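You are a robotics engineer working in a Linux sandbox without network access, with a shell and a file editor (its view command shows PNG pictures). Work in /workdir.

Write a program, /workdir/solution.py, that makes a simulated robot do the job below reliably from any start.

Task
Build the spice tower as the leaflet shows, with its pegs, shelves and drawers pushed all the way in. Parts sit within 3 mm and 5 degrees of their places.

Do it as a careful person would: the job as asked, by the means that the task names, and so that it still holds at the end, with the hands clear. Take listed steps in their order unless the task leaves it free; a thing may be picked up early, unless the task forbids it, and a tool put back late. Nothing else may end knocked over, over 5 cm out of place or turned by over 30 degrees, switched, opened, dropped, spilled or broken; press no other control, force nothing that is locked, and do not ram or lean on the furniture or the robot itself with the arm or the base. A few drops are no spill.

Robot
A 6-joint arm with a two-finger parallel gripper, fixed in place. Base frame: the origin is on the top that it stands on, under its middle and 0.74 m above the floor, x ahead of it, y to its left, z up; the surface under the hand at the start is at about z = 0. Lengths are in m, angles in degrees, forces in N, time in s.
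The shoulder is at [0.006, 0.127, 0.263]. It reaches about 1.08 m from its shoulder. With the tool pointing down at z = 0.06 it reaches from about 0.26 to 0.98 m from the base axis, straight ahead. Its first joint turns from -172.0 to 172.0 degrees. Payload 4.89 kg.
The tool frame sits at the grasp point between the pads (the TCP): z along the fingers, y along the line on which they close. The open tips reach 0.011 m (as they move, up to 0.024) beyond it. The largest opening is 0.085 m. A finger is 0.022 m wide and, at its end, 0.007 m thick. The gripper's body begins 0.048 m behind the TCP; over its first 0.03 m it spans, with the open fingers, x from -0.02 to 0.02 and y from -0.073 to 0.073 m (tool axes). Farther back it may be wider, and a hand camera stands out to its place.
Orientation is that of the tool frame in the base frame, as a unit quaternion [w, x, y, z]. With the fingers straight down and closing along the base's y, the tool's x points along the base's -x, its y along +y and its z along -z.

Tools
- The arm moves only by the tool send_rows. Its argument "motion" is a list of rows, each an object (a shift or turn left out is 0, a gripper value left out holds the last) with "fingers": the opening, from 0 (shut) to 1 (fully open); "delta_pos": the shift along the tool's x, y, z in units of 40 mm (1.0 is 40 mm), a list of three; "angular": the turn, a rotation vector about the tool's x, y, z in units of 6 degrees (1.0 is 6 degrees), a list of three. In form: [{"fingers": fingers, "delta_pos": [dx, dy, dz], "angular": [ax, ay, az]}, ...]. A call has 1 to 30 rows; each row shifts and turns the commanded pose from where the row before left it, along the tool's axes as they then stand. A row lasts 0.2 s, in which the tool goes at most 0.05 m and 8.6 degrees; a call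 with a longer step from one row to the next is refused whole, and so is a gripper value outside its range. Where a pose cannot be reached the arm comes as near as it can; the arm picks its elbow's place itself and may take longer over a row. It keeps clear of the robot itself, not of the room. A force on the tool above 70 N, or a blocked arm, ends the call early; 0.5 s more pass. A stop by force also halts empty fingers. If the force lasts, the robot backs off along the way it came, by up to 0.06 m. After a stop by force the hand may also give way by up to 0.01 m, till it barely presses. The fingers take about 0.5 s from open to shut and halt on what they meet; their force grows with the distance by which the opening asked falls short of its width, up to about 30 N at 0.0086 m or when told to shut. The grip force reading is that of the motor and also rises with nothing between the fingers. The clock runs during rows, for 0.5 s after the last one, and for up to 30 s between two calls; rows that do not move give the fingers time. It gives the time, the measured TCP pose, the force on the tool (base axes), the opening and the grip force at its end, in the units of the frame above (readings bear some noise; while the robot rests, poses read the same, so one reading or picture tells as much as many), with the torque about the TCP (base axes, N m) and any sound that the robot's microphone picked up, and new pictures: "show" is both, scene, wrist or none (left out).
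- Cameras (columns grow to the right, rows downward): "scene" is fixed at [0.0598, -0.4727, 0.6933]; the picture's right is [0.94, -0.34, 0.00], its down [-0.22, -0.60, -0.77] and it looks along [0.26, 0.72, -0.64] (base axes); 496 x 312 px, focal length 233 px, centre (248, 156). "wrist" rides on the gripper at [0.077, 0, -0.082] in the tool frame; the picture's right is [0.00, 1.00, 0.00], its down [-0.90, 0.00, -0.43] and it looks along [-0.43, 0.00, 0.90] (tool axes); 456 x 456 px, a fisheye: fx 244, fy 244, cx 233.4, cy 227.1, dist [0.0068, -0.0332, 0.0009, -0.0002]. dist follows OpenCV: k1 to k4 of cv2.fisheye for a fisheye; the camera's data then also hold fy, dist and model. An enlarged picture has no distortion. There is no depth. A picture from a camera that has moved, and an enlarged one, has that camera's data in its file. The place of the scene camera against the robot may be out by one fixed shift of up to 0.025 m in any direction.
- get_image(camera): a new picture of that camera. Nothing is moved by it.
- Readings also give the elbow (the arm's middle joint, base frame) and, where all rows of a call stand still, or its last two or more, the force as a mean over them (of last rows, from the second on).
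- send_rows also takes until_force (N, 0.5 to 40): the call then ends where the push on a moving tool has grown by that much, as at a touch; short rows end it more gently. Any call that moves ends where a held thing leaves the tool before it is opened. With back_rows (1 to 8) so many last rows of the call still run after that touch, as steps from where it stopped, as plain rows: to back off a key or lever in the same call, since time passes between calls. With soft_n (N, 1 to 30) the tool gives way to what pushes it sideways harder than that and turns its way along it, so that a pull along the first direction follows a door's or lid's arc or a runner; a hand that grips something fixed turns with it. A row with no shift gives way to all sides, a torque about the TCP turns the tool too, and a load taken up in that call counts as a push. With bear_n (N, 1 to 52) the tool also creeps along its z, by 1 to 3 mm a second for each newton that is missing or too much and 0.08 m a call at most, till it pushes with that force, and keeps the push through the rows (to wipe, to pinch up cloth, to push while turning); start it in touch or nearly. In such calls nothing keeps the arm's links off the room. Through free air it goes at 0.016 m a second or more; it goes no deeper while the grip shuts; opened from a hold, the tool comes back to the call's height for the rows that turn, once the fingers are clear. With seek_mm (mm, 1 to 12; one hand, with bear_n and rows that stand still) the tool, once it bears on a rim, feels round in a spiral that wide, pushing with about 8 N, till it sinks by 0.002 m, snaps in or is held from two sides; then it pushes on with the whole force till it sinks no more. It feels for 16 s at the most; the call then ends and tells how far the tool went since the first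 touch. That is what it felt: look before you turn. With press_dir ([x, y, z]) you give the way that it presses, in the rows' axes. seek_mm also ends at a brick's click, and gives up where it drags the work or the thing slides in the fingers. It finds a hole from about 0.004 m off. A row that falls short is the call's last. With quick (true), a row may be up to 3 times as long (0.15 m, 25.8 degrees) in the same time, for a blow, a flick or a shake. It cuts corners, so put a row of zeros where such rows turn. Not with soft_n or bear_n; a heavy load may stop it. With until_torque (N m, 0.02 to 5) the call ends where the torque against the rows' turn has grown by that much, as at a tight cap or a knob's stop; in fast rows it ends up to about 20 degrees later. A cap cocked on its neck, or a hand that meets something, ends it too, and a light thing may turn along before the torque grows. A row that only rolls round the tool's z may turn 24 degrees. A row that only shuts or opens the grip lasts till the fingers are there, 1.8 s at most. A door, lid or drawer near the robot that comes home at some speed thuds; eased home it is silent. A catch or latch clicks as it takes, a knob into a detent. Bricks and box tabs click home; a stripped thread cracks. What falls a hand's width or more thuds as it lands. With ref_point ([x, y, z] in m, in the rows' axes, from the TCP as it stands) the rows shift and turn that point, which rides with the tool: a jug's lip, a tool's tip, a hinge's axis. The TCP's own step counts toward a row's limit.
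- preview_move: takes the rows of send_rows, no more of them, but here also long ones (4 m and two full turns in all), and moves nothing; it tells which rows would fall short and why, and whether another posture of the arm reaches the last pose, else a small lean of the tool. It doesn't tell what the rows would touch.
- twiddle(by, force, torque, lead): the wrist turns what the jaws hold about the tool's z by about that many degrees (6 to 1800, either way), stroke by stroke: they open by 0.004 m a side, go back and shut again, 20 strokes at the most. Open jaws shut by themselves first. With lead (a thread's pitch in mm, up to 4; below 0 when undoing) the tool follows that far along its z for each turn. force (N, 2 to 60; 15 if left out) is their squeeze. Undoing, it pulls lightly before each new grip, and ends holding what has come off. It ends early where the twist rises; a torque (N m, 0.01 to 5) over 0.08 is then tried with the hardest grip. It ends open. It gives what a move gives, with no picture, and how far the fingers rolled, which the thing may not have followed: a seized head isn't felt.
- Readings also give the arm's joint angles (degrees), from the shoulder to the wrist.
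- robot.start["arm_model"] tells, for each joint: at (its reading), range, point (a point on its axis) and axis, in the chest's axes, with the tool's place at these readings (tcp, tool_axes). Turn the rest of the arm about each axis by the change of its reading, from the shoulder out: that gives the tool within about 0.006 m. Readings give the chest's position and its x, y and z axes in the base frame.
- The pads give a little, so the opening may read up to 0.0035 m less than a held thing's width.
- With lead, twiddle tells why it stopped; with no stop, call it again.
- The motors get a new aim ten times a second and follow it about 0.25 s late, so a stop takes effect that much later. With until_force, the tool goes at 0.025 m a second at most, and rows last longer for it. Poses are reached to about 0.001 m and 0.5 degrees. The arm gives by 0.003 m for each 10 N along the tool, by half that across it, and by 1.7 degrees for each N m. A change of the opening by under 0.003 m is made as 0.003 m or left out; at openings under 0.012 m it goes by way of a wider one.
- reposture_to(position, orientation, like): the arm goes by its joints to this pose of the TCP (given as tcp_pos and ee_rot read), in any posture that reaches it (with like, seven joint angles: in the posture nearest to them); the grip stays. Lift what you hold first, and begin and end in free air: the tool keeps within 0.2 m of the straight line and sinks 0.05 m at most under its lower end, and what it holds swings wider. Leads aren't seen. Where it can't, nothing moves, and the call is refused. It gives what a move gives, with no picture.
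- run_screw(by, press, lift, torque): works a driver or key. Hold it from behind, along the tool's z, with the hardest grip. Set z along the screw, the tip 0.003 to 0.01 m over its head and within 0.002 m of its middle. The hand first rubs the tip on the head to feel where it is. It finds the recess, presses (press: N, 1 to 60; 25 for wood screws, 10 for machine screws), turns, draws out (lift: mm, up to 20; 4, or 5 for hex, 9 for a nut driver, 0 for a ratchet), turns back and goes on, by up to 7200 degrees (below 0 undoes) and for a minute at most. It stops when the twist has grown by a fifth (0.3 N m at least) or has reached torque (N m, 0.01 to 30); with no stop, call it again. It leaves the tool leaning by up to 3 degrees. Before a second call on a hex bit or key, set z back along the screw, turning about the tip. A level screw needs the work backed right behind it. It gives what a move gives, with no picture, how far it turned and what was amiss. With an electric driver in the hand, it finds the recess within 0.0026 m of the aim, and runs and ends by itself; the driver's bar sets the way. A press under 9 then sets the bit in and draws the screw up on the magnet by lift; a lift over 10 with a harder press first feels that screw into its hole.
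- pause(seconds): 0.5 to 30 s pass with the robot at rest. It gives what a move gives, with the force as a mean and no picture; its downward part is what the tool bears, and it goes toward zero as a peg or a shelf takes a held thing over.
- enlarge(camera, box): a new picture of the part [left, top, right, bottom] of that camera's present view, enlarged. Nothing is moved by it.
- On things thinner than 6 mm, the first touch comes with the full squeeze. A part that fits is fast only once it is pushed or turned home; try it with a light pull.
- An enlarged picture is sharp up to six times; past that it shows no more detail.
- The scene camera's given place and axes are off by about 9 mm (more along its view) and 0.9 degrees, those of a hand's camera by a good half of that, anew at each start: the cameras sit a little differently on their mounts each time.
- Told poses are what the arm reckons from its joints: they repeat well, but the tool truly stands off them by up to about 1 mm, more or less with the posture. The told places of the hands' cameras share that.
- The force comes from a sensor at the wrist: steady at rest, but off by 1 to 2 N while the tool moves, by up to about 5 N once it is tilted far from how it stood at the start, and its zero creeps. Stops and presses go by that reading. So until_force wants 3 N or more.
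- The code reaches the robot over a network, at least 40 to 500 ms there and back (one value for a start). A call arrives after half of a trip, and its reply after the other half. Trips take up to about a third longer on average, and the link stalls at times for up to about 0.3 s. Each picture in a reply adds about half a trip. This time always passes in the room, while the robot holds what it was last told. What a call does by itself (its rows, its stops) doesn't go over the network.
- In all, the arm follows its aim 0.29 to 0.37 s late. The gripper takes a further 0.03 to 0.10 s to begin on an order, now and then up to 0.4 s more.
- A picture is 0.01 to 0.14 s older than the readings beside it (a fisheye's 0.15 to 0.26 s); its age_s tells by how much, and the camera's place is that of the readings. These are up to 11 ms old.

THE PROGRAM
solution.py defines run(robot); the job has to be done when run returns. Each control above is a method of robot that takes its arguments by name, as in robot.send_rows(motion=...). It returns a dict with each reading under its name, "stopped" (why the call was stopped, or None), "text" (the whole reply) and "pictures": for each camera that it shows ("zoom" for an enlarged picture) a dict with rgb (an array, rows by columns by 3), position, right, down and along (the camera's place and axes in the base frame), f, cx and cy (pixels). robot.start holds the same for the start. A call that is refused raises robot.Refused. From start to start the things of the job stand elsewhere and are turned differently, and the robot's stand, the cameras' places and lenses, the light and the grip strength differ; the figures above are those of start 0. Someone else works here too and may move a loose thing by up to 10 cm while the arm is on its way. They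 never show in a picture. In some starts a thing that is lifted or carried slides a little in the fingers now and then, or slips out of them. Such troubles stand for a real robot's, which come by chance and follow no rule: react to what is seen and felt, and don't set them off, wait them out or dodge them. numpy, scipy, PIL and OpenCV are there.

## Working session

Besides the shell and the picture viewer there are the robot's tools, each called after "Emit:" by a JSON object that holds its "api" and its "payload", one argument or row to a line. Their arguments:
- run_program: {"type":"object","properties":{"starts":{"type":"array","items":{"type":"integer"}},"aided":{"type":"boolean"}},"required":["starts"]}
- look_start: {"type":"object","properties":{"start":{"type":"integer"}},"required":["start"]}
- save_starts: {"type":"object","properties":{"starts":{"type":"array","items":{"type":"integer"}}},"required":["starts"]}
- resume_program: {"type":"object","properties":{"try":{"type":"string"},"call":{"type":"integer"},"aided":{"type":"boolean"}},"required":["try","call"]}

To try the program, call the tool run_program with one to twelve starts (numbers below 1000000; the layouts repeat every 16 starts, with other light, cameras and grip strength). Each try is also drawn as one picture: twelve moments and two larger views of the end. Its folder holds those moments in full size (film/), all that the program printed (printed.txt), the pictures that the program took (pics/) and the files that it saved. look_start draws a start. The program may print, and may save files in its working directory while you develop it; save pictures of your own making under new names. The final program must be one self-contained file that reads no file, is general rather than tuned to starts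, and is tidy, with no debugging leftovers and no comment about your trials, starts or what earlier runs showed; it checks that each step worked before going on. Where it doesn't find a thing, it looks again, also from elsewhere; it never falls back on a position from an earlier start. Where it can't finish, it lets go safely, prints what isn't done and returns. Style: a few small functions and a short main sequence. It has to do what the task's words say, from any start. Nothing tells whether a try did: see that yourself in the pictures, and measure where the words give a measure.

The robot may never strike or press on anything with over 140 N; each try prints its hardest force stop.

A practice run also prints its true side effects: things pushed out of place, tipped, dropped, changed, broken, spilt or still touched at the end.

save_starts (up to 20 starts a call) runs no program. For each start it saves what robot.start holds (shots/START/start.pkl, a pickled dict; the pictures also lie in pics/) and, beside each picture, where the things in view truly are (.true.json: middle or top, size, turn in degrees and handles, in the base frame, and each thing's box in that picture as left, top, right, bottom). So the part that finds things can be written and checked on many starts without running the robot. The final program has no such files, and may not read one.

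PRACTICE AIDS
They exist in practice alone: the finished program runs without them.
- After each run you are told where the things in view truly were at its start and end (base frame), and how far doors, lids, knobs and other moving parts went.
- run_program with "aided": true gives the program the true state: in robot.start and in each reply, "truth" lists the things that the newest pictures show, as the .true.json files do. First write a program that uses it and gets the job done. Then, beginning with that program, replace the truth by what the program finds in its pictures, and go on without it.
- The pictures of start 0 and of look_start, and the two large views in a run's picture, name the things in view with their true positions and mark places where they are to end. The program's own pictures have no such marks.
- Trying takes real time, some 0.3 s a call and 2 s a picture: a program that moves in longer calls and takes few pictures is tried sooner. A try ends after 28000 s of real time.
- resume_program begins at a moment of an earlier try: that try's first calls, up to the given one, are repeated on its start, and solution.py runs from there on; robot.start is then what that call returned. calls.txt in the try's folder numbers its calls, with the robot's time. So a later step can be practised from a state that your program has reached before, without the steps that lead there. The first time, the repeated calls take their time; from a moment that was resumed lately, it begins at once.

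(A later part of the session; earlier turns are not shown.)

```bash
cd /workdir; sed -n 85,125p src/c_parts.py; cat src/e_vision.py
```

```text
            for grip in grips(shift(z=29) @ turn(z=yaw), 22, 13, [lean], BOTH, play=20)]
           + [grip for yaw in range(0, 360, 45) for grip in grips(shift(z=29) @ turn(z=yaw), 22, 10, [-30], BOTH, 20, False)]
           + [grip for yaw, edge in ((0, 58), (90, 52), (180, 58), (270, 52))
              for grip in grips(turn(z=yaw) @ shift(edge, 0, 4.6) @ turn(y=90) @ ALONG_X, 9.3, 14, (0, 25, -25), BOTH, 20, False)],
           entry=(0, 0, -36), drops=((0, 0, 0), (0, 28, 0), (0, -28, 0)))

ALL_LEANS = range(-180, 180, 15)
PEG = Kind(Shape([box((-18.4, -4.3), 6.8, (0.5, 17.6)), hull(box((-4.3, 12), 5, (0, 9)), box((19,), 3.3, (2, 7)))], 1.5),
           {'black': hull(box((-15, -8), 3, (0.5, 17.6)), box((0, 5, 10), 2, (0, 9)), box((-15, -8), 6.8, (4, 13)),
                          box((0, 5, 10), 5, (4.5,)), box((19,), 1, (4.5,)))},
           (shift(), turn(x=90), turn(x=-90), turn(y=-90), turn(x=180), turn(y=24) @ turn(x=180)),
           [grip for x, z, bite, lean in ((-17, 9, 6, 0), (-17, 11, 4, -15), (-15, 11, 3, -30), (-14, 12, 3, -45))
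            for grip in grips(shift(x, 0, z), 14, bite, [lean], BOTH, play=12)]
           + grips(shift(0, 0, 4.5) @ ALONG_X, 38, -0.5, ALL_LEANS, BOTH, play=10, final=False)
           + [grip for bite in (1, -3.5) for roll, width in ((0, 14), (90, 18))
              for grip in grips(shift(-11.5, 0, 9) @ turn(x=roll), width, bite, ALL_LEANS, BOTH, play=10, final=False)],
           entry=(23, 0, 0), lift=1.5, pushed=12, pushes=pushes(shift(-19, 0, 5.5), 0, itertools.product((-10, -25, 0), BOTH)),
           drops=tuple(itertools.product((0, 3.5, 7), (0,), (0, 15, -15))))

SHELF = Kind(Shape([box(33.8, (-45.8, -38), 3.8), hull(box(30.5, (-38, 42), 3.8), box(28.7, (46,), 2))], 3),
             {'pale': box((-22, 0, 22), (-28, 0, 20, 38), 3.8), 'brown': box((-27, -9, 9, 27), (-42,), 3.8)}, (shift(),),
             grips(shift(0, -39, 0) @ ALONG_X, 68, 7, [-30, -20], play=12) + grips(shift(0, -37, 2) @ ALONG_X, 68, 1, [-22], play=12)
             + [grip for bite in (2.5, -0.5) for y, width in ((-10, 61.4), (12, 61.4), (-36, 68), (32, 61.4))
                for grip in grips(shift(0, y, 0) @ ALONG_X, width, bite, (0, 20, -20, 40, -40), BOTH, play=10, final=False)],
             entry=(0, 84, 0), lift=0.5, pushed=42, pushes=pushes(shift(y=-46) @ ALONG_X, 26, FROM_THE_FRONT), floors=(0, 8, 20))

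KNOB = shift(z=16) @ turn(x=-90)
DRAWER = Kind(Shape([box(33.6, (-36.5, -28.8), (0.3, 47.5)), *pair(box((22.9, 26.1), (-28.8, 48.5), (0.3, 44.4))),
                     box(22.9, (-28.8, 48.5), (0.3, 4.5)), hull(box(26.1, (48.5,), (0.3, 44.4)), box(24, (53.8,), (2, 42.2))),
                     apply(KNOB, drum((4, -47.3), (4, -36.5))), apply(KNOB, drum((8, -52.7), (8, -47.3)))], 3),
              {}, (shift(), turn(x=-90), turn(y=90), turn(y=-90), turn(y=180)),
              grips(shift(0, -34, 34) @ ALONG_X, 68, 12, [-35, -25], play=8)
              + grips(shift(0, -33, 34) @ ALONG_X, 68, 12, [0, -15, 15, 30], BOTH, play=8, final=False)
              + grips(shift(0, -33, 38), 8, 8, [0, -20, 20, -35, 35, -47, 47], BOTH, play=14, final=False)
              + grips(shift(0, 30, 32) @ ALONG_X, 53, 12, [0, 20, 35, -20], BOTH, play=12, final=False)
              + [grip for x, y, width in ((0, 42, 53), (24.5, 36, 3.3), (-24.5, 36, 3.3), (24.5, -12, 3.3), (-24.5, -12, 3.3))
                 for grip in grips(shift(x, y, 37) @ ALONG_X, width, 6, [38, -38], BOTH, play=12, final=False)]
              + [grip for roll, reach, width in ((0, 10, 68), (90, 20, 47.5), (-90, 20, 47.5), (180, 10, 68))
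                 for grip in grips(shift(0, -33, 24) @ turn(y=roll) @ shift(z=reach) @ ALONG_X, width, 8,
                                   [-45, -30, -60, 0, -90], BOTH, play=12, final=False)],
              entry=(0, 83, 0), lift=1.5, pushed=36, pushes=pushes(shift(0, -37, 18) @ ALONG_X, 26, FROM_THE_FRONT))
# ---------------------------------------------------------------- seeing

BINS = 12    # edge directions that are told apart
RANDOM = np.random.default_rng(0)
TINTS = {    # middles and half widths of lightness, warmth and redness, all from the logs of the colours
    'white': ((5.35, 0.09, -0.03), (0.65, 0.11, 0.06)), 'pale': ((5.1, 0.37, -0.085), (0.7, 0.13, 0.06)),
    'brown': ((4.7, 0.53, 0.01), (0.8, 0.24, 0.075)), 'black': ((4.1, 0.22, 0.03), (0.75, 0.18, 0.12)),
    'blue': ((5.0, -0.2, -0.05), (0.9, 0.25, 0.09)), 'green': ((5.0, 0.1, -0.42), (0.9, 0.2, 0.23)),
    'yellow': ((5.1, 0.6, -0.4), (1.0, 0.24, 0.22))}
LIGHTS = [(0.62, -0.09), (1, -0.1), (1, -0.01), (1, 0.08)]    # share and cast of the warmth: glaring, cool, plain, warm
HUES = np.float32([[1 / 3, 1, 1], [1 / 3, 0, -2], [1 / 3, -1, 1]])    # turns tones into lightness, warmth and redness
MOUNT_SIGMAS = np.array([4, 4, 9, 0.5, 0.5, 0.5])       # how far the camera may sit off, in its own axes
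SWIVEL_SIGMAS = np.array([0.4, 0.3, 0.4, 0.5, 0.5, 0.5])  # what is left of that about the TCP once the pads are seen
ARM_SIGMAS = np.array([0.7, 0.7, 0.7, 0.12, 0.12, 0.12])


def toned(colours):
    return np.log(np.float32(colours) + 30)


def colour_of(hue):
    return np.exp(hue @ inv(HUES)) - 30


def tinted(tones, tint, gains):
    """How well the tones go with the tint under each of the lights, from -1 to 1. They may be cut off at white."""
    middle, widths = np.float32(TINTS[tint])
    fits = []
    for share, cast in LIGHTS:
        own = toned(gains * colour_of(middle * (1, share, 1) + (0.4 * (1 - share), cast, 0.2 * cast)))
        cut_off = (own + (tones - own).max(-1, keepdims=True) - toned(255)).clip(0)
        fits.append(3.5 - 3 * norm((tones + cut_off - own) @ HUES / widths, axis=-1))
    return np.clip(fits, -1, 1)


def edge_strengths(tones):
    """For each direction of the normal, how sharp a straight edge runs through each pixel (0 to 1)."""
    gx, gy = (cv2.Sobel(tones, -1, *order, scale=1 / 8) for order in ((1, 0), (0, 1)))
    v, u = np.mgrid[-4:5, -4:5]
    maps = []
    for angle in np.arange(BINS) * np.pi / BINS:
        c, s = float(np.cos(angle)), float(np.sin(angle))
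        line = np.exp(-2 * (u * c + v * s) ** 2 - (v * c - u * s) ** 2 / 10)
        slope = cv2.filter2D(gx * c + gy * s, -1, line / line.sum())
        slope = np.sqrt(cv2.transform(slope * slope, np.ones((1, 3))))
        maps.append((slope - cv2.GaussianBlur(slope, (0, 0), 3)).clip(0))
    maps = np.array(maps)
    maps = (maps - 0.6 * np.roll(maps, BINS // 2, 0) - 0.3 * maps.max(0)).clip(0)
    return maps / (maps + 0.012)


def votes(strengths, slack):
    """How much more of an edge there is within the slack of each pixel than all around."""
    disc = cv2.getStructuringElement(cv2.MORPH_ELLIPSE, (2 * slack + 1,) * 2)
    spread = (cv2.blur(cv2.dilate(strength, disc), (slack | 1,) * 2) for strength in strengths)
    return np.array([image - cv2.blur(image, (8 * slack + 9,) * 2) for image in spread])


def direction_bins(ways):
    return np.round(np.arctan2(ways[..., 0], -ways[..., 1]) * BINS / np.pi).astype(int) % BINS


def sample(image, pixels):
    pixels = (pixels - 0.5).astype(np.float32)
    return cv2.remap(image, pixels[..., 0], pixels[..., 1], cv2.INTER_LINEAR, borderMode=cv2.BORDER_REPLICATE)


@dataclass
class Camera:
    lens: np.ndarray             # its pose in the tool frame
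    sigmas: np.ndarray           # how far it may still be off in one picture
    gains: tuple = (1, 1, 1)     # how much brighter than usual its red, green and blue are


class Picture:
    """A picture of the wrist camera, with the pose and opening of the hand that took it."""

    def __init__(self, data, camera, tool, width):
        self.focal, self.centre, self.dist = data['f'], np.array([data['cx'], data['cy']]), data.get('dist')
        self.camera, self.tool, self.width = camera, tool, width
        self.hand = [(hand_shape(round(width), False), tool)]
        self.tones = cv2.GaussianBlur(toned(data['rgb']), (0, 0), 0.7)
        self.cache = {}

    @property
    def pose(self):
        return self.tool @ self.camera.lens

    @property
    def eye(self):
        return self.pose[:3, 3]

    def votes(self, slack):
        if slack not in self.cache:
            self.cache[slack] = votes(self.votes(0), slack) if slack else edge_strengths(self.tones)
        return self.cache[slack]

    def colours(self, points):
        return sample(self.tones, self.pixels(points)[None])[0]

    def pixels(self, points):
        local = apply(inv(self.pose), points)
        if self.dist is None:
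            return self.centre + self.focal * local[..., :2] / local[..., 2:].clip(1)
        angle = np.arctan2(norm(local[..., :2], axis=-1, keepdims=True), local[..., 2:]).clip(max=1.5)
        return self.centre + self.focal * unit(local[..., :2]) * angle * np.polyval([*self.dist[::-1], 1], angle ** 2)

    def shows(self, points, others=()):
        """Which points are in the frame and not behind the hand or the other (shape, pose) pairs."""
        pixels = self.pixels(points)
        seen = ((pixels > 4) & (pixels < np.subtract(self.tones.shape[1::-1], 4))).all(1)
        if self.dist is not None:
            seen &= norm(pixels - self.centre, axis=1) < self.focal
        for shape, pose in (*self.hand, *others):
            seen[seen] = ~shape.hides(apply(inv(pose), points[seen]), apply(inv(pose), self.eye), 0.5)
        return seen

    def shows_of(self, shape, pose, points, others=()):
        """Which of these points of a shape, given in its own axes, can be seen."""
        seen = self.shows(apply(pose, points), others)
        seen[seen] = ~shape.hides(points[seen], apply(inv(pose), self.eye), -0.1)
        return seen


class Outline:
    """The edges of a shape that a picture should show, and how they move with its pose."""

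    def __init__(self, shape, pose, picture, others):
        seen = picture.shows_of(shape, pose, shape.points, others)
        points = shape.points[seen]
        self.picture, self.pixels = picture, picture.pixels(apply(pose, points))
        self.rates = np.stack([(picture.pixels(apply(pose @ step(change), points)) - self.pixels) * 100
                               for change in np.eye(6) / 100], axis=-1)
        ways = np.einsum('nij,nj->ni', self.rates[..., :3], shape.ways[seen])
        self.scale = picture.focal / norm(apply(pose, shape.middle) - picture.eye)
        self.weights = (norm(ways, axis=1) / self.scale).clip(max=1)
        self.normals, self.bins = unit(ways)[:, ::-1] * [-1, 1], direction_bins(ways)
        self.across = np.einsum('ni,nij->nj', self.normals, self.rates)
        self.crosswise = self.weights * ((self.bins - np.bincount(self.bins, self.weights, BINS).argmax() + 1) % BINS > 2)
        self.shares = self.weights / (self.weights.sum() + 3) + self.crosswise / (self.crosswise.sum() + 3)

    def votes(self, changes, slack, some=slice(None)):
        """The picture's votes for some of the edge points after each of the pose changes."""
        maps = self.picture.votes(slack)
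        pixels = np.float32(self.pixels[some, :, None]) + np.float32(self.rates[some]) @ np.float32(changes).T
        u, v = (pixels[:, k].astype(np.int32).clip(0, maps.shape[2 - k] - 1) for k in (0, 1))
        return maps.take((np.int32(self.bins[some, None]) * maps.shape[1] + v) * maps.shape[2] + u)

    def offsets(self, reach):
        """How far from each edge point the picture has an edge, and how trusty that is."""
        steps = np.arange(-reach - 2, reach + 3)
        line = self.pixels[:, None] + steps[:, None] * self.normals[:, None]
        along = self.normals[:, None, ::-1] * [1, -1]
        profile = np.mean([sample(self.picture.tones, line + side * along) for side in (-2, 0, 2)], axis=0)
        slope = norm(profile[:, 2:] - profile[:, :-2], axis=-1) / 2
        before, here, after = slope[:, :-2], slope[:, 1:-1], slope[:, 2:]
        merit = (here >= np.maximum(before, after)) * here / (here + 0.08) * np.exp(-(steps[2:-2] / reach) ** 2)
        best = np.arange(len(merit)), merit.argmax(1)
        fine = (before - after)[best] / (2 * (before - 2 * here + after)[best].clip(max=-1e-6))
        sharp = (merit[best] > 0) * here[best] ** 2 / (here[best] ** 2 + 0.04 ** 2)
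        return steps[2:-2][best[1]] + fine.clip(-0.5, 0.5), sharp * self.weights / (1 + self.scale) ** 2


def doubt_about(frame, *sigmas):
    """The covariance of a pose that is unsure by the six sigmas along and about a frame's axes."""
    ways = np.kron(np.eye(2), frame[:3, :3])
    ways[:3, 3:] = np.radians(np.cross(frame[:3, 3], frame[:3, :3].T).T)
    return ways @ np.diag(np.square(sigmas)) @ ways.T


@dataclass
class Match:
    pose: np.ndarray
    doubt: np.ndarray    # the covariance of a change of the pose, in its own axes
    support: float = 0   # how well the pictures bear out its edges, the crosswise ones too; about 0 to 0.6
    seen: float = 0      # the share of all its edges that was in view


def best_guess(outlines, doubt):
    """The likeliest change of pose, by trying many at random around the best ones so far."""
    pool, spread, weight = np.zeros((1, 6)), doubt, inv(doubt)
    some = slice(None, None, 1 + sum(len(outline.pixels) for outline in outlines) // 300)
    for _ in range(4):
        changes = np.vstack([pool, pool[RANDOM.integers(len(pool), size=1500)]
                             + RANDOM.multivariate_normal(np.zeros(6), spread, 1500, method='eigh')])
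        merits = 0
        for outline in outlines:
            scatter = np.sqrt(np.einsum('ni,ij,nj->n', outline.across, spread, outline.across).mean())
            merits += outline.shares[some] @ outline.votes(changes, 2 ** int(np.log2(scatter / 2.5).clip(0, 3)), some)
        merits /= sum(outline.shares[some].sum() for outline in outlines)
        pool = changes[np.argsort(0.004 * ((changes @ weight) * changes).sum(1) - merits)[:40]]
        spread = spread * 0.2
    return pool[0]


def fit(shape, guess, doubt, pictures, others=()):
    """Fits the shape's edges to the pictures, starting from a guess with that covariance."""
    change, known = np.zeros(6), inv(doubt)
    for reach in (0, 4, 3, 2):
        outlines = [Outline(shape, guess @ step(change), picture, others) for picture in pictures]
        outlines = [outline for outline in outlines if len(outline.pixels) >= 12]
        if not outlines:
            return Match(guess, doubt)
        if not reach:
            change = best_guess(outlines, doubt)
            continue
        (offsets, trust), move = np.hstack([outline.offsets(reach) for outline in outlines]), np.zeros(6)
        across = np.vstack([outline.across for outline in outlines])
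        for _ in range(4):
            weights = trust / (1 + (3 * (offsets - across @ move) / reach) ** 2)
            known = inv(doubt) + across.T * weights @ across
            move = np.linalg.solve(known, across.T @ (weights * offsets) - inv(doubt) @ change)
        change = change + move
    found = np.hstack([outline.votes([move], 1 + (outline.scale > 2.5))[:, 0] for outline in outlines])
    weights = np.hstack([(outline.weights, outline.crosswise) for outline in outlines])
    return Match(guess @ step(change), inv(known), (weights @ found / (weights.sum(1) + 3)).min(),
                 len(found) / len(shape.points) / len(pictures))


def fit_plainest(shape, guess, doubts, pictures, others=()):
    """Fits with each of the ever wider covariances; a wider one has to fit clearly better to win."""
    matches = [fit(shape, guess, doubt, pictures, others) for doubt in doubts]
    return matches[np.argmax([match.support - 0.03 * np.sqrt(rank) for rank, match in enumerate(matches)])]


def paint_support(kind, pose, pictures, others=()):
    """How well the colours go with the thing at this pose, from -1 to 1."""
    means = []
    for tint, points in kind.paint.items():
        seen = np.hstack([picture.shows_of(kind.shape, pose, points, others) for picture in pictures])
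        tones = np.vstack([picture.colours(apply(pose, points)) for picture in pictures])
        means.append(tinted(tones, tint, pictures[0].camera.gains) @ seen / (seen.sum() + 0.5))
    return np.min(means, axis=0).max()


def overhead(pictures, corner, cells, cell, height, tints, others):
    """Edge votes, and the fit of each tint, on a level grid, as means over the pictures that show a cell."""
    v, u = np.mgrid[:cells, :cells]
    points = np.dstack([corner[0] + u * cell, corner[1] + v * cell, np.full(u.shape, height)])
    total, count, coarse = 0, 0, points[2::5, 2::5]
    for picture in pictures:
        shown = cv2.resize(np.float32(picture.shows(coarse.reshape(-1, 3), others).reshape(coarse.shape[:2])), u.shape)
        blur = 0.4 * cell * picture.focal / norm(points[cells // 2, cells // 2] - picture.eye)
        tones = sample(cv2.GaussianBlur(picture.tones, (0, 0), blur), picture.pixels(points))
        total += shown * np.vstack([votes(edge_strengths(tones), 1), *[tinted(tones, tint, picture.camera.gains) for tint in tints]])
        count += shown
    return np.split(np.int16(200 * total / count.clip(1)), BINS + len(LIGHTS) * np.arange(len(tints)))


def off_the_table(pictures, corner, cells, cell):
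    """Which cells of a level grid are neither pale nor white, nor amid such ground."""
    v, u = np.mgrid[-80:cells * cell + 80:5, -80:cells * cell + 80:5]
    points = np.c_[corner[0] + u.ravel(), corner[1] + v.ravel(), np.zeros(u.size)]
    light = False
    for picture, tint in itertools.product(pictures, ('pale', 'white')):
        tones = sample(picture.tones, picture.pixels(points).reshape(*u.shape, 2))
        light |= picture.shows(points).reshape(u.shape) & (tinted(tones, tint, picture.camera.gains).max(0) > 0)
    table = cv2.morphologyEx(cv2.medianBlur(np.uint8(light), 5), cv2.MORPH_CLOSE,
                             cv2.getStructuringElement(cv2.MORPH_ELLIPSE, (31, 31)))
    return cv2.resize(table[16:-16, 16:-16], (cells, cells)) == 0


def scan(kind, lie, pictures, centre, reach, others):
    """The poses near the centre at which a thing, lying so, best explains what is seen from above, the best first."""
    shape, up = kind.shape, lie[2, :3]
    cell = min(shape.radius / 20, 2.5 if shape.radius < 150 else 6)
    cells, rim, corner = int(2 * reach / cell), int(1.15 * shape.radius / cell) + 2, np.array(centre[:2]) - reach

    def uppermost(points):
        return ~shape.hides(points + 0.5 * up, 1e5 * up, 0.1)

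    edges = np.flatnonzero((abs(shape.ways @ up) < 0.6) & uppermost(shape.points))
    edges = edges[::1 + len(edges) // 120]
    groups = [apply(lie, shape.points[edges])] + [apply(lie, points[uppermost(points)]) for points in kind.paint.values()]
    top = groups[0][:, 2].max()

    @lru_cache(maxsize=None)
    def maps(level):
        return overhead(pictures, corner - rim * cell, cells + 2 * rim, cell, top - 3 * cell * level, kind.paint, others)

    def mean(group, yaw, layers):
        total = 0
        offsets = apply(turn(z=yaw), groups[group]) / cell * (1, 1, -1 / 3) + (rim, rim, top / cell / 3)
        for (u, v, level), layer in zip(offsets.round().astype(int).tolist(), layers):
            total += maps(level)[group][layer, v:v + cells, u:u + cells]
        return total / np.float32(200 * len(groups[group]))

    scores = np.zeros((72, cells, cells), np.float32)
    for k in range(72):
        paints = [mean(group, 5 * k, itertools.repeat(slice(None))) for group in range(1, len(groups))]
        scores[k] = mean(0, 5 * k, direction_bins(shape.ways[edges] @ (turn(z=5 * k) @ lie)[:3, :3].T))
        scores[k] += 0.4 * np.min(paints, axis=0).max(0).clip(max=0.7)
    scores[:, off_the_table(pictures, corner, cells, cell)] = -1
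    for _ in range(16):
        k, v, u = np.unravel_index(scores.argmax(), scores.shape)
        yield shift(*corner + cell * np.array([u, v])) @ turn(z=5 * k) @ lie
        scores[np.arange(k - 5, k + 6) % 72, max(v - 8, 0):v + 9, max(u - 8, 0):u + 9] = -1


def lying(shape, lie, height):
    """The pose of a shape that is turned so and rests at that height, its middle over the origin."""
    return shape.set_on(shift(*-apply(lie, shape.middle)) @ lie, height)


def scenery(things):
    """The (shape, pose) pairs of those things that may stand in the way of a look."""
    return [(thing.kind.shape, thing.pose) for thing in things if thing.name not in BOARDS]


def doubt_at_rest(shape, pose, *sigmas):
    """The covariance of a pose that is unsure along and about the base frame's axes through the shape's middle."""
    return doubt_about(inv(pose) @ shift(*apply(pose, shape.middle)), *sigmas)


def apart(shape, matches):
    """Of the sorted ratings and poses, those that are the best at their place."""
    middles = np.array([apply(match[1], shape.middle) for match in matches])
    return [match for k, match in enumerate(matches) if (norm(middles[:k] - middles[k], axis=1) > 25).all()]


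def recognise(kind, pictures, centre, reach, things):
    """Ratings and poses, the best first, of what looks like this kind and is none of the known things."""
    shape, small = kind.shape, kind.shape.radius < 150
    others = scenery(things)
    tall = [other for other in others if other[0].radius > 150]
    rivals = others if small else [(thing.kind.shape, thing.pose) for thing in things]

    def rated(guess, odds, sigmas):
        match = fit(shape, guess, doubt_at_rest(shape, guess, *sigmas), pictures, others)
        return match.support + 0.25 * min(paint_support(kind, match.pose, pictures, others), 0.3) + odds, match.pose, odds

    def best(matches):
        boards = [(GROUND, thing.pose) for thing in things if thing.name in BOARDS]
        matches = [(rating - 0.15 * (small and any(collide(shape, pose, *other) for other in others)), pose, odds)
                   for rating, pose, odds in matches
                   if not (small and (shape.foot(pose) < -4 or any(collide(shape, pose, *board) for board in boards)))]
        return sorted(matches, key=lambda match: -match[0])

    level = []
    for rank, lie in enumerate(kind.lies):
        fresh = (pose for pose in scan(kind, lying(shape, lie, np.mean(kind.floors)), pictures, centre, reach, tall)
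                 if not any(encloses(*rival, apply(pose, shape.middle)) for rival in rivals))
        level += [rated(guess, -0.005 * rank, (3, 3, 5, 0.5, 0.5, 3) if small else (6, 6, 1, 0.2, 0.2, 3))
                  for guess in itertools.islice(fresh, 2 + 5 // (1 + rank))]
    matches = sorted(level, key=lambda match: -match[0])
    for _, pose, odds in matches[:4] + level[:2] + apart(shape, matches)[1:reach // 40] if small else []:
        floor = min(kind.floors, key=lambda height: abs(height - shape.foot(pose)))
        matches += [rated(shape.set_on(pose, floor - 0.4), odds + 0.02, (1, 1, 0.3, 0.5, 0.5, 1)),
                    rated(pose, odds - 0.03, (4, 4, 4, 6, 6, 4)), rated(pose, odds - 0.04, (4, 4, 4, 15, 15, 6))]
    for rating, pose, odds in best(matches)[:3] + apart(shape, best(matches))[1:reach // 60] if small else []:
        matches += [rated(pose, min(odds, -0.04), (4, 4, 6, 5, 5, 3))] if rating < 0.45 else []
    return [match[:2] for match in best(matches)]


def collide(shape, pose, other, place):
    """Whether two shapes, each at its pose, reach well into each other."""
    return norm(apply(pose, shape.middle) - apply(place, other.middle)) < shape.radius + other.radius and min(
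        other.distance(apply(inv(place) @ pose, shape.points)).min(), shape.distance(apply(inv(pose) @ place, other.points)).min()) < -4.5


def encloses(shape, pose, point):
    local = apply(inv(pose), point)
    return ((local > shape.low - 2) & (local < shape.high + 2)).all()


def calibrate_on_table(camera, pictures):
    """Finds the camera's colour gains from the table, which is the commonest pale thing in the pictures."""
    points = box(tuple(range(100, 900, 15)), tuple(range(-900, 500, 15)), (0,))
    seen = np.vstack([picture.colours(points[picture.shows(points)]) for picture in pictures]) @ HUES
    hue = usual = np.array(TINTS['pale'][0])
    for spread in np.linspace(1, 0.5, 8):
        hue = np.average(seen, 0, np.exp(-norm((seen - hue) / (0.4, 0.16, 0.1) / spread, axis=1) ** 2))
    camera.gains = colour_of(hue) / colour_of(usual)


def calibrate_on_pads(camera, pictures):
    """Finds where the camera sits from the finger pads in its pictures."""
    for picture, share in zip(map(copy, pictures), (1, 0.4, 0.2)):
        picture.hand = []
        match = fit(pad_shape(picture.width), picture.tool, doubt_about(camera.lens, *share * MOUNT_SIGMAS), [picture])
        camera.lens = inv(match.pose) @ picture.tool @ camera.lens


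def calibrate_on_base(camera, pictures, base):
    """Finds how the camera is turned from pictures of the base. Gives the base's pose and the worst misfit."""
    start, base_sigmas = camera.lens, np.array([6, 6, 1, 0.1, 0.1, 3])
    for share in (1, 0.5, 0.25):
        views, flat = [], levelled(base)
        for picture in pictures:
            doubt = doubt_about(inv(flat) @ picture.tool, *ARM_SIGMAS + share * SWIVEL_SIGMAS) + np.diag((share * base_sigmas) ** 2)
            match = fit(BASE.shape, flat, doubt, [picture])
            weight = np.linalg.cholesky(inv(match.doubt + doubt_about(inv(flat) @ picture.tool, *0.6 * ARM_SIGMAS))).T
            views.append((picture.tool, inv(picture.tool @ camera.lens) @ match.pose, weight))

        def misfits(x):
            return np.concatenate([weight @ between(tool @ step(x[:6]) @ start @ seen, flat @ step(x[6:]))
                                   for tool, seen, weight in views] + [x / np.r_[SWIVEL_SIGMAS, base_sigmas]])

        result = least_squares(misfits, np.zeros(12), loss='soft_l1')
        camera.lens, base = step(result.x[:6]) @ start, flat @ step(result.x[6:])
    camera.sigmas = ARM_SIGMAS
    return base, abs(result.fun).max()
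```

```bash
cd /workdir; cat src/f_eyes.py src/h_handling.py
```

```text
# ---------------------------------------------------------------- looking

ALL_ROUND = range(0, 360, 20)
SURE, PLAIN, FAINT = 0.32, 0.2, 0.11    # the rating of a thing that is found; the support for one that is measured, or just there


class Eyes:
    """Takes the wrist camera to things, finds them and measures them."""

    def __init__(self, arm):
        data = arm.reply['pictures']['wrist']
        told = shift(*np.multiply(data['position'], 1000))
        told[:3, :3] = Rotation.from_matrix(np.c_[data['right'], data['down'], data['along']]).as_matrix()
        self.arm, self.camera = arm, Camera(inv(arm.pose) @ told, SWIVEL_SIGMAS)
        self.first = Picture(data, self.camera, arm.pose, arm.width)

    def picture(self, points=None):
        """The whole view, or the part of it that has these points, enlarged."""
        arm, size = self.arm, len(self.first.tones)
        if points is None:
            data = arm.robot.get_image(camera='wrist')['pictures']['wrist']
        else:
            pixels = self.first.pixels(apply(self.first.tool @ inv(arm.pose), points)).clip(0, size)
            distance = norm(apply(inv(arm.pose @ LENS), points), axis=1).mean()
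            half = min(max(np.ptp(pixels, axis=0).max() / 2 + 10, 50 * self.first.focal / distance), 160)
            middle = ((pixels.min(0) + pixels.max(0)) / 2).clip(half, size - half)
            data = arm.robot.enlarge(camera='wrist', box=[int(v) for v in np.r_[middle - half, middle + half]])['pictures']['zoom']
        return Picture(data, self.camera, arm.pose, arm.width)

    def in_the_way(self, *but):
        held = [(self.arm.load.kind.shape, self.arm.pose @ self.arm.hold)] if self.arm.load not in (None, *but) else []
        return scenery(self.arm.known(*but)) + held

    def go_to_see(self, target, distance, slants, yaws, earlier):
        """Takes the camera to the nearest free place with a new view of the target. False if there is none."""
        arm, now = self.arm, joints_for(self.arm.aim, 30)
        options = []
        for (rank, slant), yaw in itertools.product(enumerate(slants), yaws):
            lens = shift(*target) @ turn(z=yaw) @ turn(y=-slant) @ DOWN @ shift(z=-distance) @ turn(y=-12)
            joints = joints_for(lens @ inv(LENS))
            fresh = all(unit(lens[:3, 3] - target) @ unit(picture.eye - target) < 0.86 for picture in earlier)
            if joints is not None and fresh:
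                options.append((abs(joints - now).max() + 70 * rank, lens))
        for _, lens in sorted(options, key=lambda option: option[0]):
            hidden = any(shape.hides(apply(inv(pose), [target]), apply(inv(pose), lens[:3, 3]), 3)[0]
                         for shape, pose in scenery(arm.known()) if not encloses(shape, pose, target))
            tool = lens @ inv(LENS)
            if not hidden and arm.clearance(tool, laden=True) > 15 and (way := arm.way_to(tool)):
                arm.go(way)
                return True
        return False

    def views(self, target, radius, distance, count=2, slants=(25, 12, 40, 55), yaws=ALL_ROUND):
        """Pictures of all within the radius of the target, from different sides."""
        pictures = []
        while len(pictures) < count and any(self.go_to_see(target, distance + more, slants, yaws, pictures) for more in (0, 80, 160)):
            across = np.array([self.arm.pose[:3, 1], np.cross(self.arm.pose[:3, 1], unit(target - apply(self.arm.pose, LENS[:3, 3])))])
            pictures.append(self.picture(target + radius * np.vstack([across, -across])))
        return pictures

    def wide_views(self, spot):
        return self.views(spot * [1, 1, 0], 215, 380, slants=(12, 25, 40))

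    def leads(self, thing, spot, pictures):
        """The likeliest places for the thing in wide views of the spot."""
        matches = recognise(thing.kind, pictures, spot, 200, self.arm.known()) if pictures else []
        return [apply(pose, thing.kind.shape.middle) for _, pose in apart(thing.kind.shape, matches)[:3]]

    def spot(self, thing, place, reach=45):
        """Looks for a lost thing from close by. True if it lies within reach of this place."""
        radius = thing.kind.shape.radius
        yaws = heading(thing.pose) + 90 + np.arange(-60, 61, 20) if thing.kind is LEAFLET else ALL_ROUND
        pictures = self.views(place, radius + reach, radius + 170, yaws=yaws)
        matches = recognise(thing.kind, pictures, place, reach, self.arm.known()) if pictures else []
        if matches and matches[0][0] > SURE:
            shape, pose = thing.kind.shape, matches[0][1]
            floor = min(thing.kind.floors[:2], key=lambda height: abs(height - shape.foot(pose)))
            thing.pose, thing.lost = shape.set_on(pose, max(shape.foot(pose), floor - 0.5)), False
            for other in self.arm.known(thing):
                other.lost = other.name not in BOARDS and other.kind is not STAND and collide(shape, thing.pose, other.kind.shape, other.pose)
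        return not thing.lost

    def find(self, thing):
        """Measures the thing where it was last; if it is gone, searches around there and then all over the work."""
        last = thing.middle.clip(max=(np.inf, np.inf, thing.kind.shape.radius / 2))
        thing.lost = True
        if self.spot(thing, last, 65):
            return
        for spot in [last] + [other.middle for other in self.arm.things if other.kind in (BASE, *BOARDS.values())]:
            if any(self.spot(thing, place) for place in self.leads(thing, spot, self.wide_views(spot))):
                return
        raise Setback(f'the {thing.name} is nowhere to be seen', 4)

    def find_front(self, base):
        """Turns the base's frame so that the label is at its front."""
        faces, reds = [base.pose, base.pose @ turn(z=180)], []
        for face in faces:
            yaws = heading(face) + 90 + np.array([0, -25, 25])
            pictures = self.views(apply(face, [0, -57, 13]), 70, 230, 1, (55, 42, 30), yaws)
            middle, ends = ([(picture.colours(apply(face, box(xs, (-58,), (8, 13, 18)))) @ HUES)[:, 2].mean() for picture in pictures]
                            for xs in (tuple(range(-22, 23, 4)), (-50, -42, -34, 34, 42, 50)))
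            reds.append(middle[0] - ends[0] if pictures else -0.06)
        if abs(reds[0] - reds[1]) < 0.03:
            raise Setback('the label of the base cannot be made out')
        base.pose = levelled(faces[np.argmin(reds)])

    def confirm(self, thing):
        """Checks from where the hand stands that the thing has not been moved, and measures it anew."""
        shape = thing.kind.shape
        picture = self.picture(apply(thing.pose, shape.corners))
        doubt = doubt_at_rest(shape, thing.pose, 1.5, 1.5, 0.7, 0.7, 0.7, 1.5)
        match = fit(shape, thing.pose, doubt, [picture], self.in_the_way(thing))
        if match.support < FAINT:
            thing.lost = True
            raise Setback(f'the {thing.name} is not where it was')
        thing.pose = match.pose

    def measure_hold(self):
        """Measures how the load sits in the fingers; it may have slid down or swivelled. False if it cannot be made out."""
        arm, shape = self.arm, self.arm.load.kind.shape
        picture = self.picture(apply(arm.pose @ arm.hold, shape.corners))
        pads = inv(arm.hold) @ shift(z=fingertips(arm.width) - 8)
        down = np.r_[pads[:3, :3] @ (arm.pose[2, :3] * (1, 0, 1)), 0, 0, 0]
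        loose = min(shape.radius / 60, 1)    # small things have no leverage to turn in the fingers
        doubts = [doubt_about(pads, play, 0.5, play, *loose ** 2 * np.array([cocked, swivel, cocked]) + 0.1) + np.outer(down, down) * slide ** 2
                  for play, slide, swivel, cocked in ((0.6, 0, 1.5, 0.8), (0.6, 8, 1, 0.8), (1, 0, 3, 3), (1, 0, 7, 1), (4, 6, 9, 2))]
        guesses = [arm.pose @ arm.hold @ pads @ turn(y=angle) @ inv(pads) for angle in (range(-45, 46, 15) if arm.grip.swivels else [0])]
        match = max((fit_plainest(shape, guess, doubts, [picture], self.in_the_way(arm.load)) for guess in guesses),
                    key=lambda match: match.support)
        seen = match.support > (0.07 if arm.load.kind is PEG else PLAIN)
        if seen:
            arm.hold = inv(arm.pose) @ match.pose
        return seen

    def measure_tower(self, tower, picture=None):
        """Measures where the tower stands, as seen from where the hand is now. False if it cannot be made out."""
        shape, guess = assembly(tower.done).shape, levelled(tower.base.pose)
        picture = picture or self.picture(apply(guess, shape.corners))
        others = self.in_the_way(tower.base, *list(tower.parts)[:tower.done])
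        doubts = [np.diag(np.square([spread, spread, 0.3, 0.1, 0.1, spread / 2]))
                  + doubt_about(inv(guess) @ picture.tool, *ARM_SIGMAS) for spread in (1, 5)]
        match = fit_plainest(shape, guess, doubts, [picture], others)
        if match.support > PLAIN + 0.05:
            tower.stand_at(match.pose)
        return match.support > PLAIN + 0.05

    def find_tower(self, tower):
        """Finds the tower as a whole; it may have been pushed about."""
        was, members = tower.base.pose, (tower.base, *tower.parts)
        whole = Thing('tower', assembly(tower.done), was)
        for member in members:
            member.lost = True
        self.find(whole)
        for member in members:
            member.lost = False
        tower.stand_at(min((levelled(whole.pose @ turn(z=yaw)) for yaw in BOTH), key=lambda pose: norm(between(was, pose)[3:])))

    def inspect(self, tower, thing):
        """Measures how a part sits in the tower."""
        kind, way = thing.kind, unit(np.array(thing.kind.entry, float))
        if way[1]:
            yaws = heading(tower.base.pose) + 90 + np.arange(-40, 41, 20)
            pictures = self.views(apply(thing.pose, kind.shape.middle * (0, 0, 1) - 50 * way), 110, 270, 2, (55, 45, 65, 35), yaws)
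        else:
            pictures = self.views(thing.middle, 110, 270)
        if not pictures:
            raise Setback(f'there is no view of the {thing.name}')
        stands = []
        for picture in pictures:
            if not self.measure_tower(tower, picture):
                tower.base.lost = True
                raise Setback('the tower is not where it was')
            stands.append(tower.base.pose)
        for picture, stand in zip(pictures, stands):
            picture.tool = tower.base.pose @ inv(stand) @ picture.tool
        doubts = [np.diag(np.square([*0.7 + spread * abs(way), 1, 1, 1])) for spread in (2, 8)]
        match = fit_plainest(kind.shape, thing.pose, doubts, pictures, self.in_the_way(thing))
        if match.support < (FAINT + PLAIN) / 2:
            del tower.parts[thing]
            thing.lost = True
            raise Setback(f'the {thing.name} is not in its place')
        thing.pose = match.pose
        tower.add(thing)


# ---------------------------------------------------------------- handling

def let_go(arm, opening):
    if arm.load:
        arm.release()
    arm.fingers(opening)
    arm.slide(arm.aim @ shift(z=-60), 70)


def take(arm, eyes, thing, grip):
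    """Closes the fingers on the thing and lifts it clear."""
    thing.tries.append((grip, thing.middle))
    arm.fingers(grip.opening)
    arm.travel(thing.pose @ grip.pose @ shift(z=-60))
    eyes.confirm(thing)
    arm.slide(thing.pose @ grip.pose @ shift(z=-40))
    try:
        if ease(arm, [thing.pose @ grip.pose], speed=25) > 2:
            raise Setback(f'the fingers met something on their way to the {thing.name}')
        eyes.confirm(thing)
        arm.fingers(0)
        if abs(arm.width - grip.width) > 3.5:
            raise Setback(f'the fingers missed the {thing.name}')
    except Setback:
        let_go(arm, grip.opening)
        thing.lost = True
        raise
    arm.load, arm.grip, arm.hold = thing, grip, inv(grip.pose)
    if not arm.slide([pose @ grip.pose for pose in lifting(thing, arm.aim @ arm.hold, grip)[1:]], 50) or not eyes.measure_hold():
        raise Setback(f'the {thing.name} did not come up as it should')


def lay_down(arm, eyes, pose):
    """Sets the held thing down at the pose, feeling for the surface."""
    *lowering, above = lifting(arm.load, pose, arm.grip)
    arm.travel(above @ inv(arm.hold))
    eyes.measure_hold()
    arm.slide([shift(z=12) @ lowered @ inv(arm.hold) for lowered in lowering[::-1]], 50)
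    ease(arm, [shift(z=height) @ pose @ inv(arm.hold) for height in (2, 0.5, -1)], 2.5)
    let_go(arm, arm.grip.opening)


def shove(arm, start, end):
    """Pushes what lies between these poses along with the shut fingers, gently."""
    arm.fingers(0)
    arm.travel(start @ shift(z=-60))
    arm.slide(start @ shift(z=-30))
    if ease(arm, [start], speed=25) < 2:
        arm.slide(end, 25, until_force=6)
    arm.slide(arm.aim @ shift(z=-60), 70)


def ease(arm, poses, limit=4, speed=15):
    """Goes through the poses, feeling at each, till a force over the limit resists. Gives the way that is left."""
    calm, way = arm.force, unit(poses[-1][:3, 3] - arm.aim[:3, 3])
    for pose in poses:
        if not arm.slide(pose, speed, rest=4, until_force=max(6, limit + 2)) or (calm - arm.force) @ way > limit:
            break
    return (poses[-1] - arm.pose)[:3, 3] @ way


def approach(arm, eyes, tower, pose):
    """Takes the tool to a pose against the tower, and measures the tower from there or else from elsewhere."""
    arm.travel(tower.base.pose @ pose)
    if not eyes.measure_tower(tower):
        eyes.find_tower(tower)
        if not tower.parts and not workable(arm, tower.base.pose, 2):
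            tower.base.lost = True
            raise Setback('the base has been moved')
        arm.travel(tower.base.pose @ pose)


def insert(arm, eyes, tower, place):
    """Lines the held part up with its seat by sight, and eases it in as far as the fingers have room."""
    thing, kind, length = arm.load, arm.load.kind, norm(arm.load.kind.entry)
    closing = arm.grip.pose[:3, 1]
    unsure = unit(np.cross(kind.entry, closing)) if kind.entry[2] else np.array([0, 0, 1])

    def tool(far, aside=(0, 0, 0)):
        return tower.base.pose @ short_of(kind, place, far) @ shift(*aside) @ shift(z=kind.lift) @ inv(arm.hold)

    def measure_hold():
        if not eyes.measure_hold():
            raise Setback(f'the {thing.name} does not sit right in the fingers')

    approach(arm, eyes, tower, inv(tower.base.pose) @ tool(length + 40))
    measure_hold()
    try:
        for aside in ((0, 0, 0), 1.3 * unsure, -1.3 * unsure, closing, -closing):
            arm.slide(tool(length + 9, aside), 40, rest=4)
            measure_hold()
            eyes.measure_tower(tower)
            gap, left = room_to_fit(arm, thing, tower.base.pose @ place, replace(arm.grip, pose=inv(arm.hold)))
            if gap < -1:
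                raise Setback(f'the hand has no room to put the {thing.name} in')
            arm.slide(tool(length + 3, aside), 30, rest=4)
            stations = [length - 1, length - 4, *np.linspace(length - 8, left, int(length - left) // 12 + 2)]
            if ease(arm, [tool(far, aside) for far in stations], 8 if kind.entry[2] else 1.2) < 2.5:
                let_go(arm, arm.grip.opening)
                return tower.add(thing)
        raise Setback(f'the {thing.name} does not go in')
    except Setback:
        arm.slide(tool(length + 40), 30)
        raise


def shortfall(tower, thing, place):
    """How far the part still has to go into its place."""
    return -between(place, tower.parts[thing])[:3] @ unit(np.array(thing.kind.entry, float))


def push_home(arm, eyes, tower, thing, place):
    """Pushes a peg, a shelf or a drawer in with the fingertips."""
    push, short = choose_push(arm, thing, tower.base.pose @ place), max(shortfall(tower, thing, place), 0)
    if not push:
        raise Setback(f'the hand has no room to push the {thing.name}')

    def tool(far):
        return short_of(thing.kind, tower.base.pose @ place, far) @ push.pose

    arm.fingers(push.opening)
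    approach(arm, eyes, tower, inv(tower.base.pose) @ tool(70))
    arm.slide(tool(short + 16), 50, rest=4)
    left = ease(arm, [tool(far) for far in [*np.linspace(short, 0, int(short) // 10 + 2), -1.5, -3]], 1.5)
    thing.pose = short_of(thing.kind, tower.base.pose @ place, max(left - 3, 0))
    tower.add(thing)
    arm.slide(tool(left + 4), 8, rest=0)
    arm.slide(tool(70), 70)
```

```bash
cd /workdir; cat src/i_job.py
```

```text
# ---------------------------------------------------------------- the job

class Job:
    """The steps of the job. Each may be begun again after a setback."""

    def __init__(self, robot):
        self.arm = Arm(robot)
        self.eyes = Eyes(self.arm)
        self.tower = self.leaflet = self.leaflet_home = None
        self.fitted = {}    # the part that was put in at each step of the plan

    def persist(self, action, *arguments, patience=12):
        """Begins the action again after each setback, as long as the patience lasts."""
        while patience > 0:
            try:
                if self.arm.load:
                    self.put_back()
                return action(*arguments)
            except (Setback, self.arm.robot.Refused) as setback:
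                print(f'Setback: {setback}.')
                patience -= getattr(setback, 'gravity', 1)
        raise Setback('the step is given up')

    def put_back(self):
        """Lays the load down where it was taken, or else where the hand can."""
        arm, thing = self.arm, self.arm.load
        grip = replace(arm.grip, pose=inv(arm.hold))
        poses = (pose for pose in [thing.pose, *spare_poses(arm, thing)] if room_to_take(arm, thing, pose, grip) > -0.5)
        lay_down(arm, self.eyes, next(poses, thing.pose))
        thing.lost = True

    def discover(self, name, kind, pictures, centre, reach):
        matches = recognise(kind, pictures, centre, reach, self.arm.things)
        if not matches or matches[0][0] < PLAIN:
            raise Setback(f'the {name} is not to be seen')
        self.arm.things.append(Thing(name, kind, matches[0][1]))
        return self.arm.things[-1]

    def survey(self):
        """Finds the base, the leaflet and the boards from high up, and with them how the camera sits."""
        arm, eyes = self.arm, self.eyes
        del arm.things[1:]
        arm.slide(shift(z=470 - arm.aim[2, 3]) @ arm.aim, 200)
        sweep, over = [], []
        for azimuth in np.array([15, -15, -45]) + RANDOM.uniform(-5, 5):
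            arm.travel(turn(z=azimuth) @ shift(620, 0, 470) @ DOWN)
            sweep.append(eyes.picture())
        calibrate_on_table(eyes.camera, sweep)
        calibrate_on_pads(eyes.camera, sweep)
        base = self.discover('base', BASE, sweep, (450, -100), 750)
        azimuth = max(np.degrees(np.arctan2(base.middle[1], base.middle[0])), -52)
        for roll in np.array([-105, 0, 105]) + RANDOM.uniform(-10, 10):
            arm.travel(turn(z=azimuth) @ shift(min(norm(base.middle[:2]), 680), 0, 470) @ turn(z=roll) @ DOWN)
            over.append(eyes.picture())
        self.leaflet = self.discover('leaflet', LEAFLET, over, base.middle, 520)
        for name, kind in PACKED_BOARDS.items():
            board = self.discover(name, kind, over, base.middle, 520)
            board.pose = levelled(board.pose)
        self.tower = Tower(base)
        self.calibrate()

    def calibrate(self):
        base = self.tower.base
        pictures = self.eyes.views(base.middle, 100, 250, 4, (35, 22, 48))
        base.pose, misfit = calibrate_on_base(self.eyes.camera, pictures, base.pose)
        if len(pictures) < 2 or misfit > 4:
            raise Setback('the pictures of the base do not agree')

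    def move_leaflet(self, pose):
        arm, leaflet = self.arm, self.leaflet
        grip = next(taking_grips(arm, leaflet, pose, taking_grips(arm, leaflet, leaflet.pose, LEAFLET.grips)), None)
        if grip is None:
            raise Setback('there is no way to take the leaflet')
        take(arm, self.eyes, leaflet, grip)
        lay_down(arm, self.eyes, pose)

    def clear_leaflet(self):
        """Stands the leaflet a little aside if the arm's shoulder would touch it."""
        if self.leaflet.lost:
            self.eyes.find(self.leaflet)
        pose = levelled(self.leaflet.pose)
        if hinders(self.arm, self.leaflet, pose):
            self.leaflet_home = pose if self.leaflet_home is None else self.leaflet_home
            places = (pose @ shift(way * far) for far in range(80, 240, 20) for way in (1, -1))
            self.move_leaflet(next((place for place in places if not hinders(self.arm, self.leaflet, place @ shift(y=20))), pose))
            self.calibrate()

    def return_leaflet(self):
        while self.leaflet_home is not None:
            self.eyes.find(self.leaflet)
            if norm(between(self.leaflet_home, self.leaflet.pose)) < 20:
                return
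            self.move_leaflet(self.leaflet_home)

    def find_parts(self, board):
        """Finds the parts that came on a board."""
        arm, eyes = self.arm, self.eyes
        pictures = eyes.wide_views(board.middle)
        board.pose = levelled(fit(board.kind.shape, board.pose, np.diag([25, 25, 0.3, 0.01, 0.01, 2]), pictures).pose)
        arm.things = [thing for thing in arm.things if thing.name not in dict(ON_BOARD[board.name])]
        for name, spot in ON_BOARD[board.name]:
            part = Thing(name, next(kind for other, kind, _ in PLAN if other == name), board.pose, lost=True)
            places = [apply(board.pose, spot)] if spot else eyes.leads(part, board.middle, pictures)
            if not any(eyes.spot(part, place) for place in places):
                eyes.find(part)
            arm.things.append(part)
        board.kind = BOARDS[board.name]

    def set_base(self):
        """Leaves the base where the tower can be built, moving it there if need be."""
        arm, eyes, base = self.arm, self.eyes, self.tower.base
        for _ in range(3):
            eyes.find(base)
            eyes.find_front(base)
            eyes.confirm(base)
            if workable(arm, base.pose, 3):
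                return
            grip, site = choose_site(arm, base)
            take(arm, eyes, base, grip)
            lay_down(arm, eyes, site)
        raise Setback('the base does not stand where the tower can be built')

    def lay_anew(self, thing, fitting, stage):
        """Moves or turns a part so that it comes nearer to being taken for fitting. False if there is no way."""
        plan = regrip_plan(stage, thing, takers(self.arm, thing), fitting)
        if plan:
            take(self.arm, self.eyes, thing, plan[0])
            lay_down(self.arm, self.eyes, plan[1])
            thing.lost = True
        return bool(plan)

    def push_out(self, thing):
        """Pushes a part that cannot be taken into the open. False if there is no way."""
        plan, thing.lost = shove_plan(self.arm, thing), True
        if plan:
            shove(self.arm, *plan)
            self.arm.mistrust(thing.middle + (plan[1] - plan[0])[:3, 3], thing.kind.shape.radius)
        return bool(plan)

    def clear_forecourt(self, but):
        """Lays the loose drawers elsewhere that are in the way in front of the tower."""
        for thing in self.arm.known(but, *self.tower.parts):
            if thing.name.endswith('drawer') and collide(FORECOURT, self.tower.base.pose, thing.kind.shape, thing.pose):
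                _ = self.lay_anew(thing, thing.kind.grips, self.arm) or self.push_out(thing)

    def find_lost(self):
        if any(thing.lost for thing in (self.tower.base, *self.tower.parts)):
            if self.tower.parts:
                self.eyes.find_tower(self.tower)
            else:
                self.set_base()
        for thing in self.arm.things:
            if thing.lost:
                self.eyes.find(thing)

    def lay_out(self):
        """Readies the small parts while the tower is not yet in the hand's way."""
        arm, site = self.arm, self.tower.base.pose
        stage = staged(arm, arm.things + [Thing('tower', assembly(3), site)])
        for thing in arm.things * 3:
            self.find_lost()
            fitting = [grip for name, _, place in PLAN[3:] if name == thing.name for grip in fitting_grips(stage, thing, site @ place)]
            if fitting and not any(taking_grips(stage, thing, thing.pose, fitting if thing.kind is PEG else thing.kind.grips)):
                self.lay_anew(thing, fitting, stage)

    def fetch(self, name, place):
        """Takes a part of that name in a grip with which it can be fitted, laying it anew if need be."""
        arm, eyes = self.arm, self.eyes
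        loose = [thing for thing in arm.things if thing.name == name and thing not in self.tower.parts]
        for _ in range(5):
            self.find_lost()
            thing, fitting, grip = choose_part(arm, loose, self.tower.base.pose @ place)
            if grip:
                take(arm, eyes, thing, grip)
                return thing
            if not fitting:
                self.clear_forecourt(thing)
            elif not any(self.lay_anew(thing, fitting, arm) for thing in loose) and not any(map(self.push_out, loose)):
                break
        raise Setback(f'the {name} cannot be taken the right way')

    def fit_part(self, number):
        """Does one step of the plan, and sees that the part is home."""
        arm, eyes, tower = self.arm, self.eyes, self.tower
        name, kind, place = PLAN[number]
        self.find_lost()
        if self.fitted.get(number) not in tower.parts:
            self.fitted[number] = self.fetch(name, place)
            insert(arm, eyes, tower, place)
            if kind.pushed:
                push_home(arm, eyes, tower, self.fitted[number], place)
        thing = self.fitted[number]
        for allowed in (1.2, 1.6, 2.2):
            eyes.inspect(tower, thing)
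            if shortfall(tower, thing, place) < (2.5 if kind.entry[2] else allowed):
                tower.done = max(tower.done, number + 1)
                return
            if kind.pushed:
                push_home(arm, eyes, tower, thing, place)
        raise Setback(f'the {name} is not all the way in')

    def withdraw(self):
        """Takes the hand clear; what it still holds is first set down right below."""
        arm = self.arm
        if arm.load:
            ease(arm, [shift(z=-arm.load.kind.shape.foot(arm.aim @ arm.hold)) @ arm.aim], speed=25)
            let_go(arm, arm.grip.opening)
        arm.travel(raised(arm.aim, 420))


def run(robot):
    job = Job(robot)
    try:
        job.persist(job.survey)
        job.persist(job.clear_leaflet)
        for board in [thing for thing in job.arm.things if thing.name in BOARDS]:
            job.persist(job.find_parts, board)
        job.persist(job.set_base)
        job.persist(job.lay_out)
        for number in range(len(PLAN)):
            job.persist(job.fit_part, number)
        for number in (9, 8, 7, 4, 3):
            job.persist(job.fit_part, number)
        print('The tower is built.')
    except Setback:
        print('Not done:', ', '.join(name for name, _, _ in PLAN[job.tower.done if job.tower else 0:]) or 'the last check')
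    with suppress(Setback):
        job.persist(job.return_leaflet, patience=6)
    with suppress(Setback):
        job.withdraw()
```

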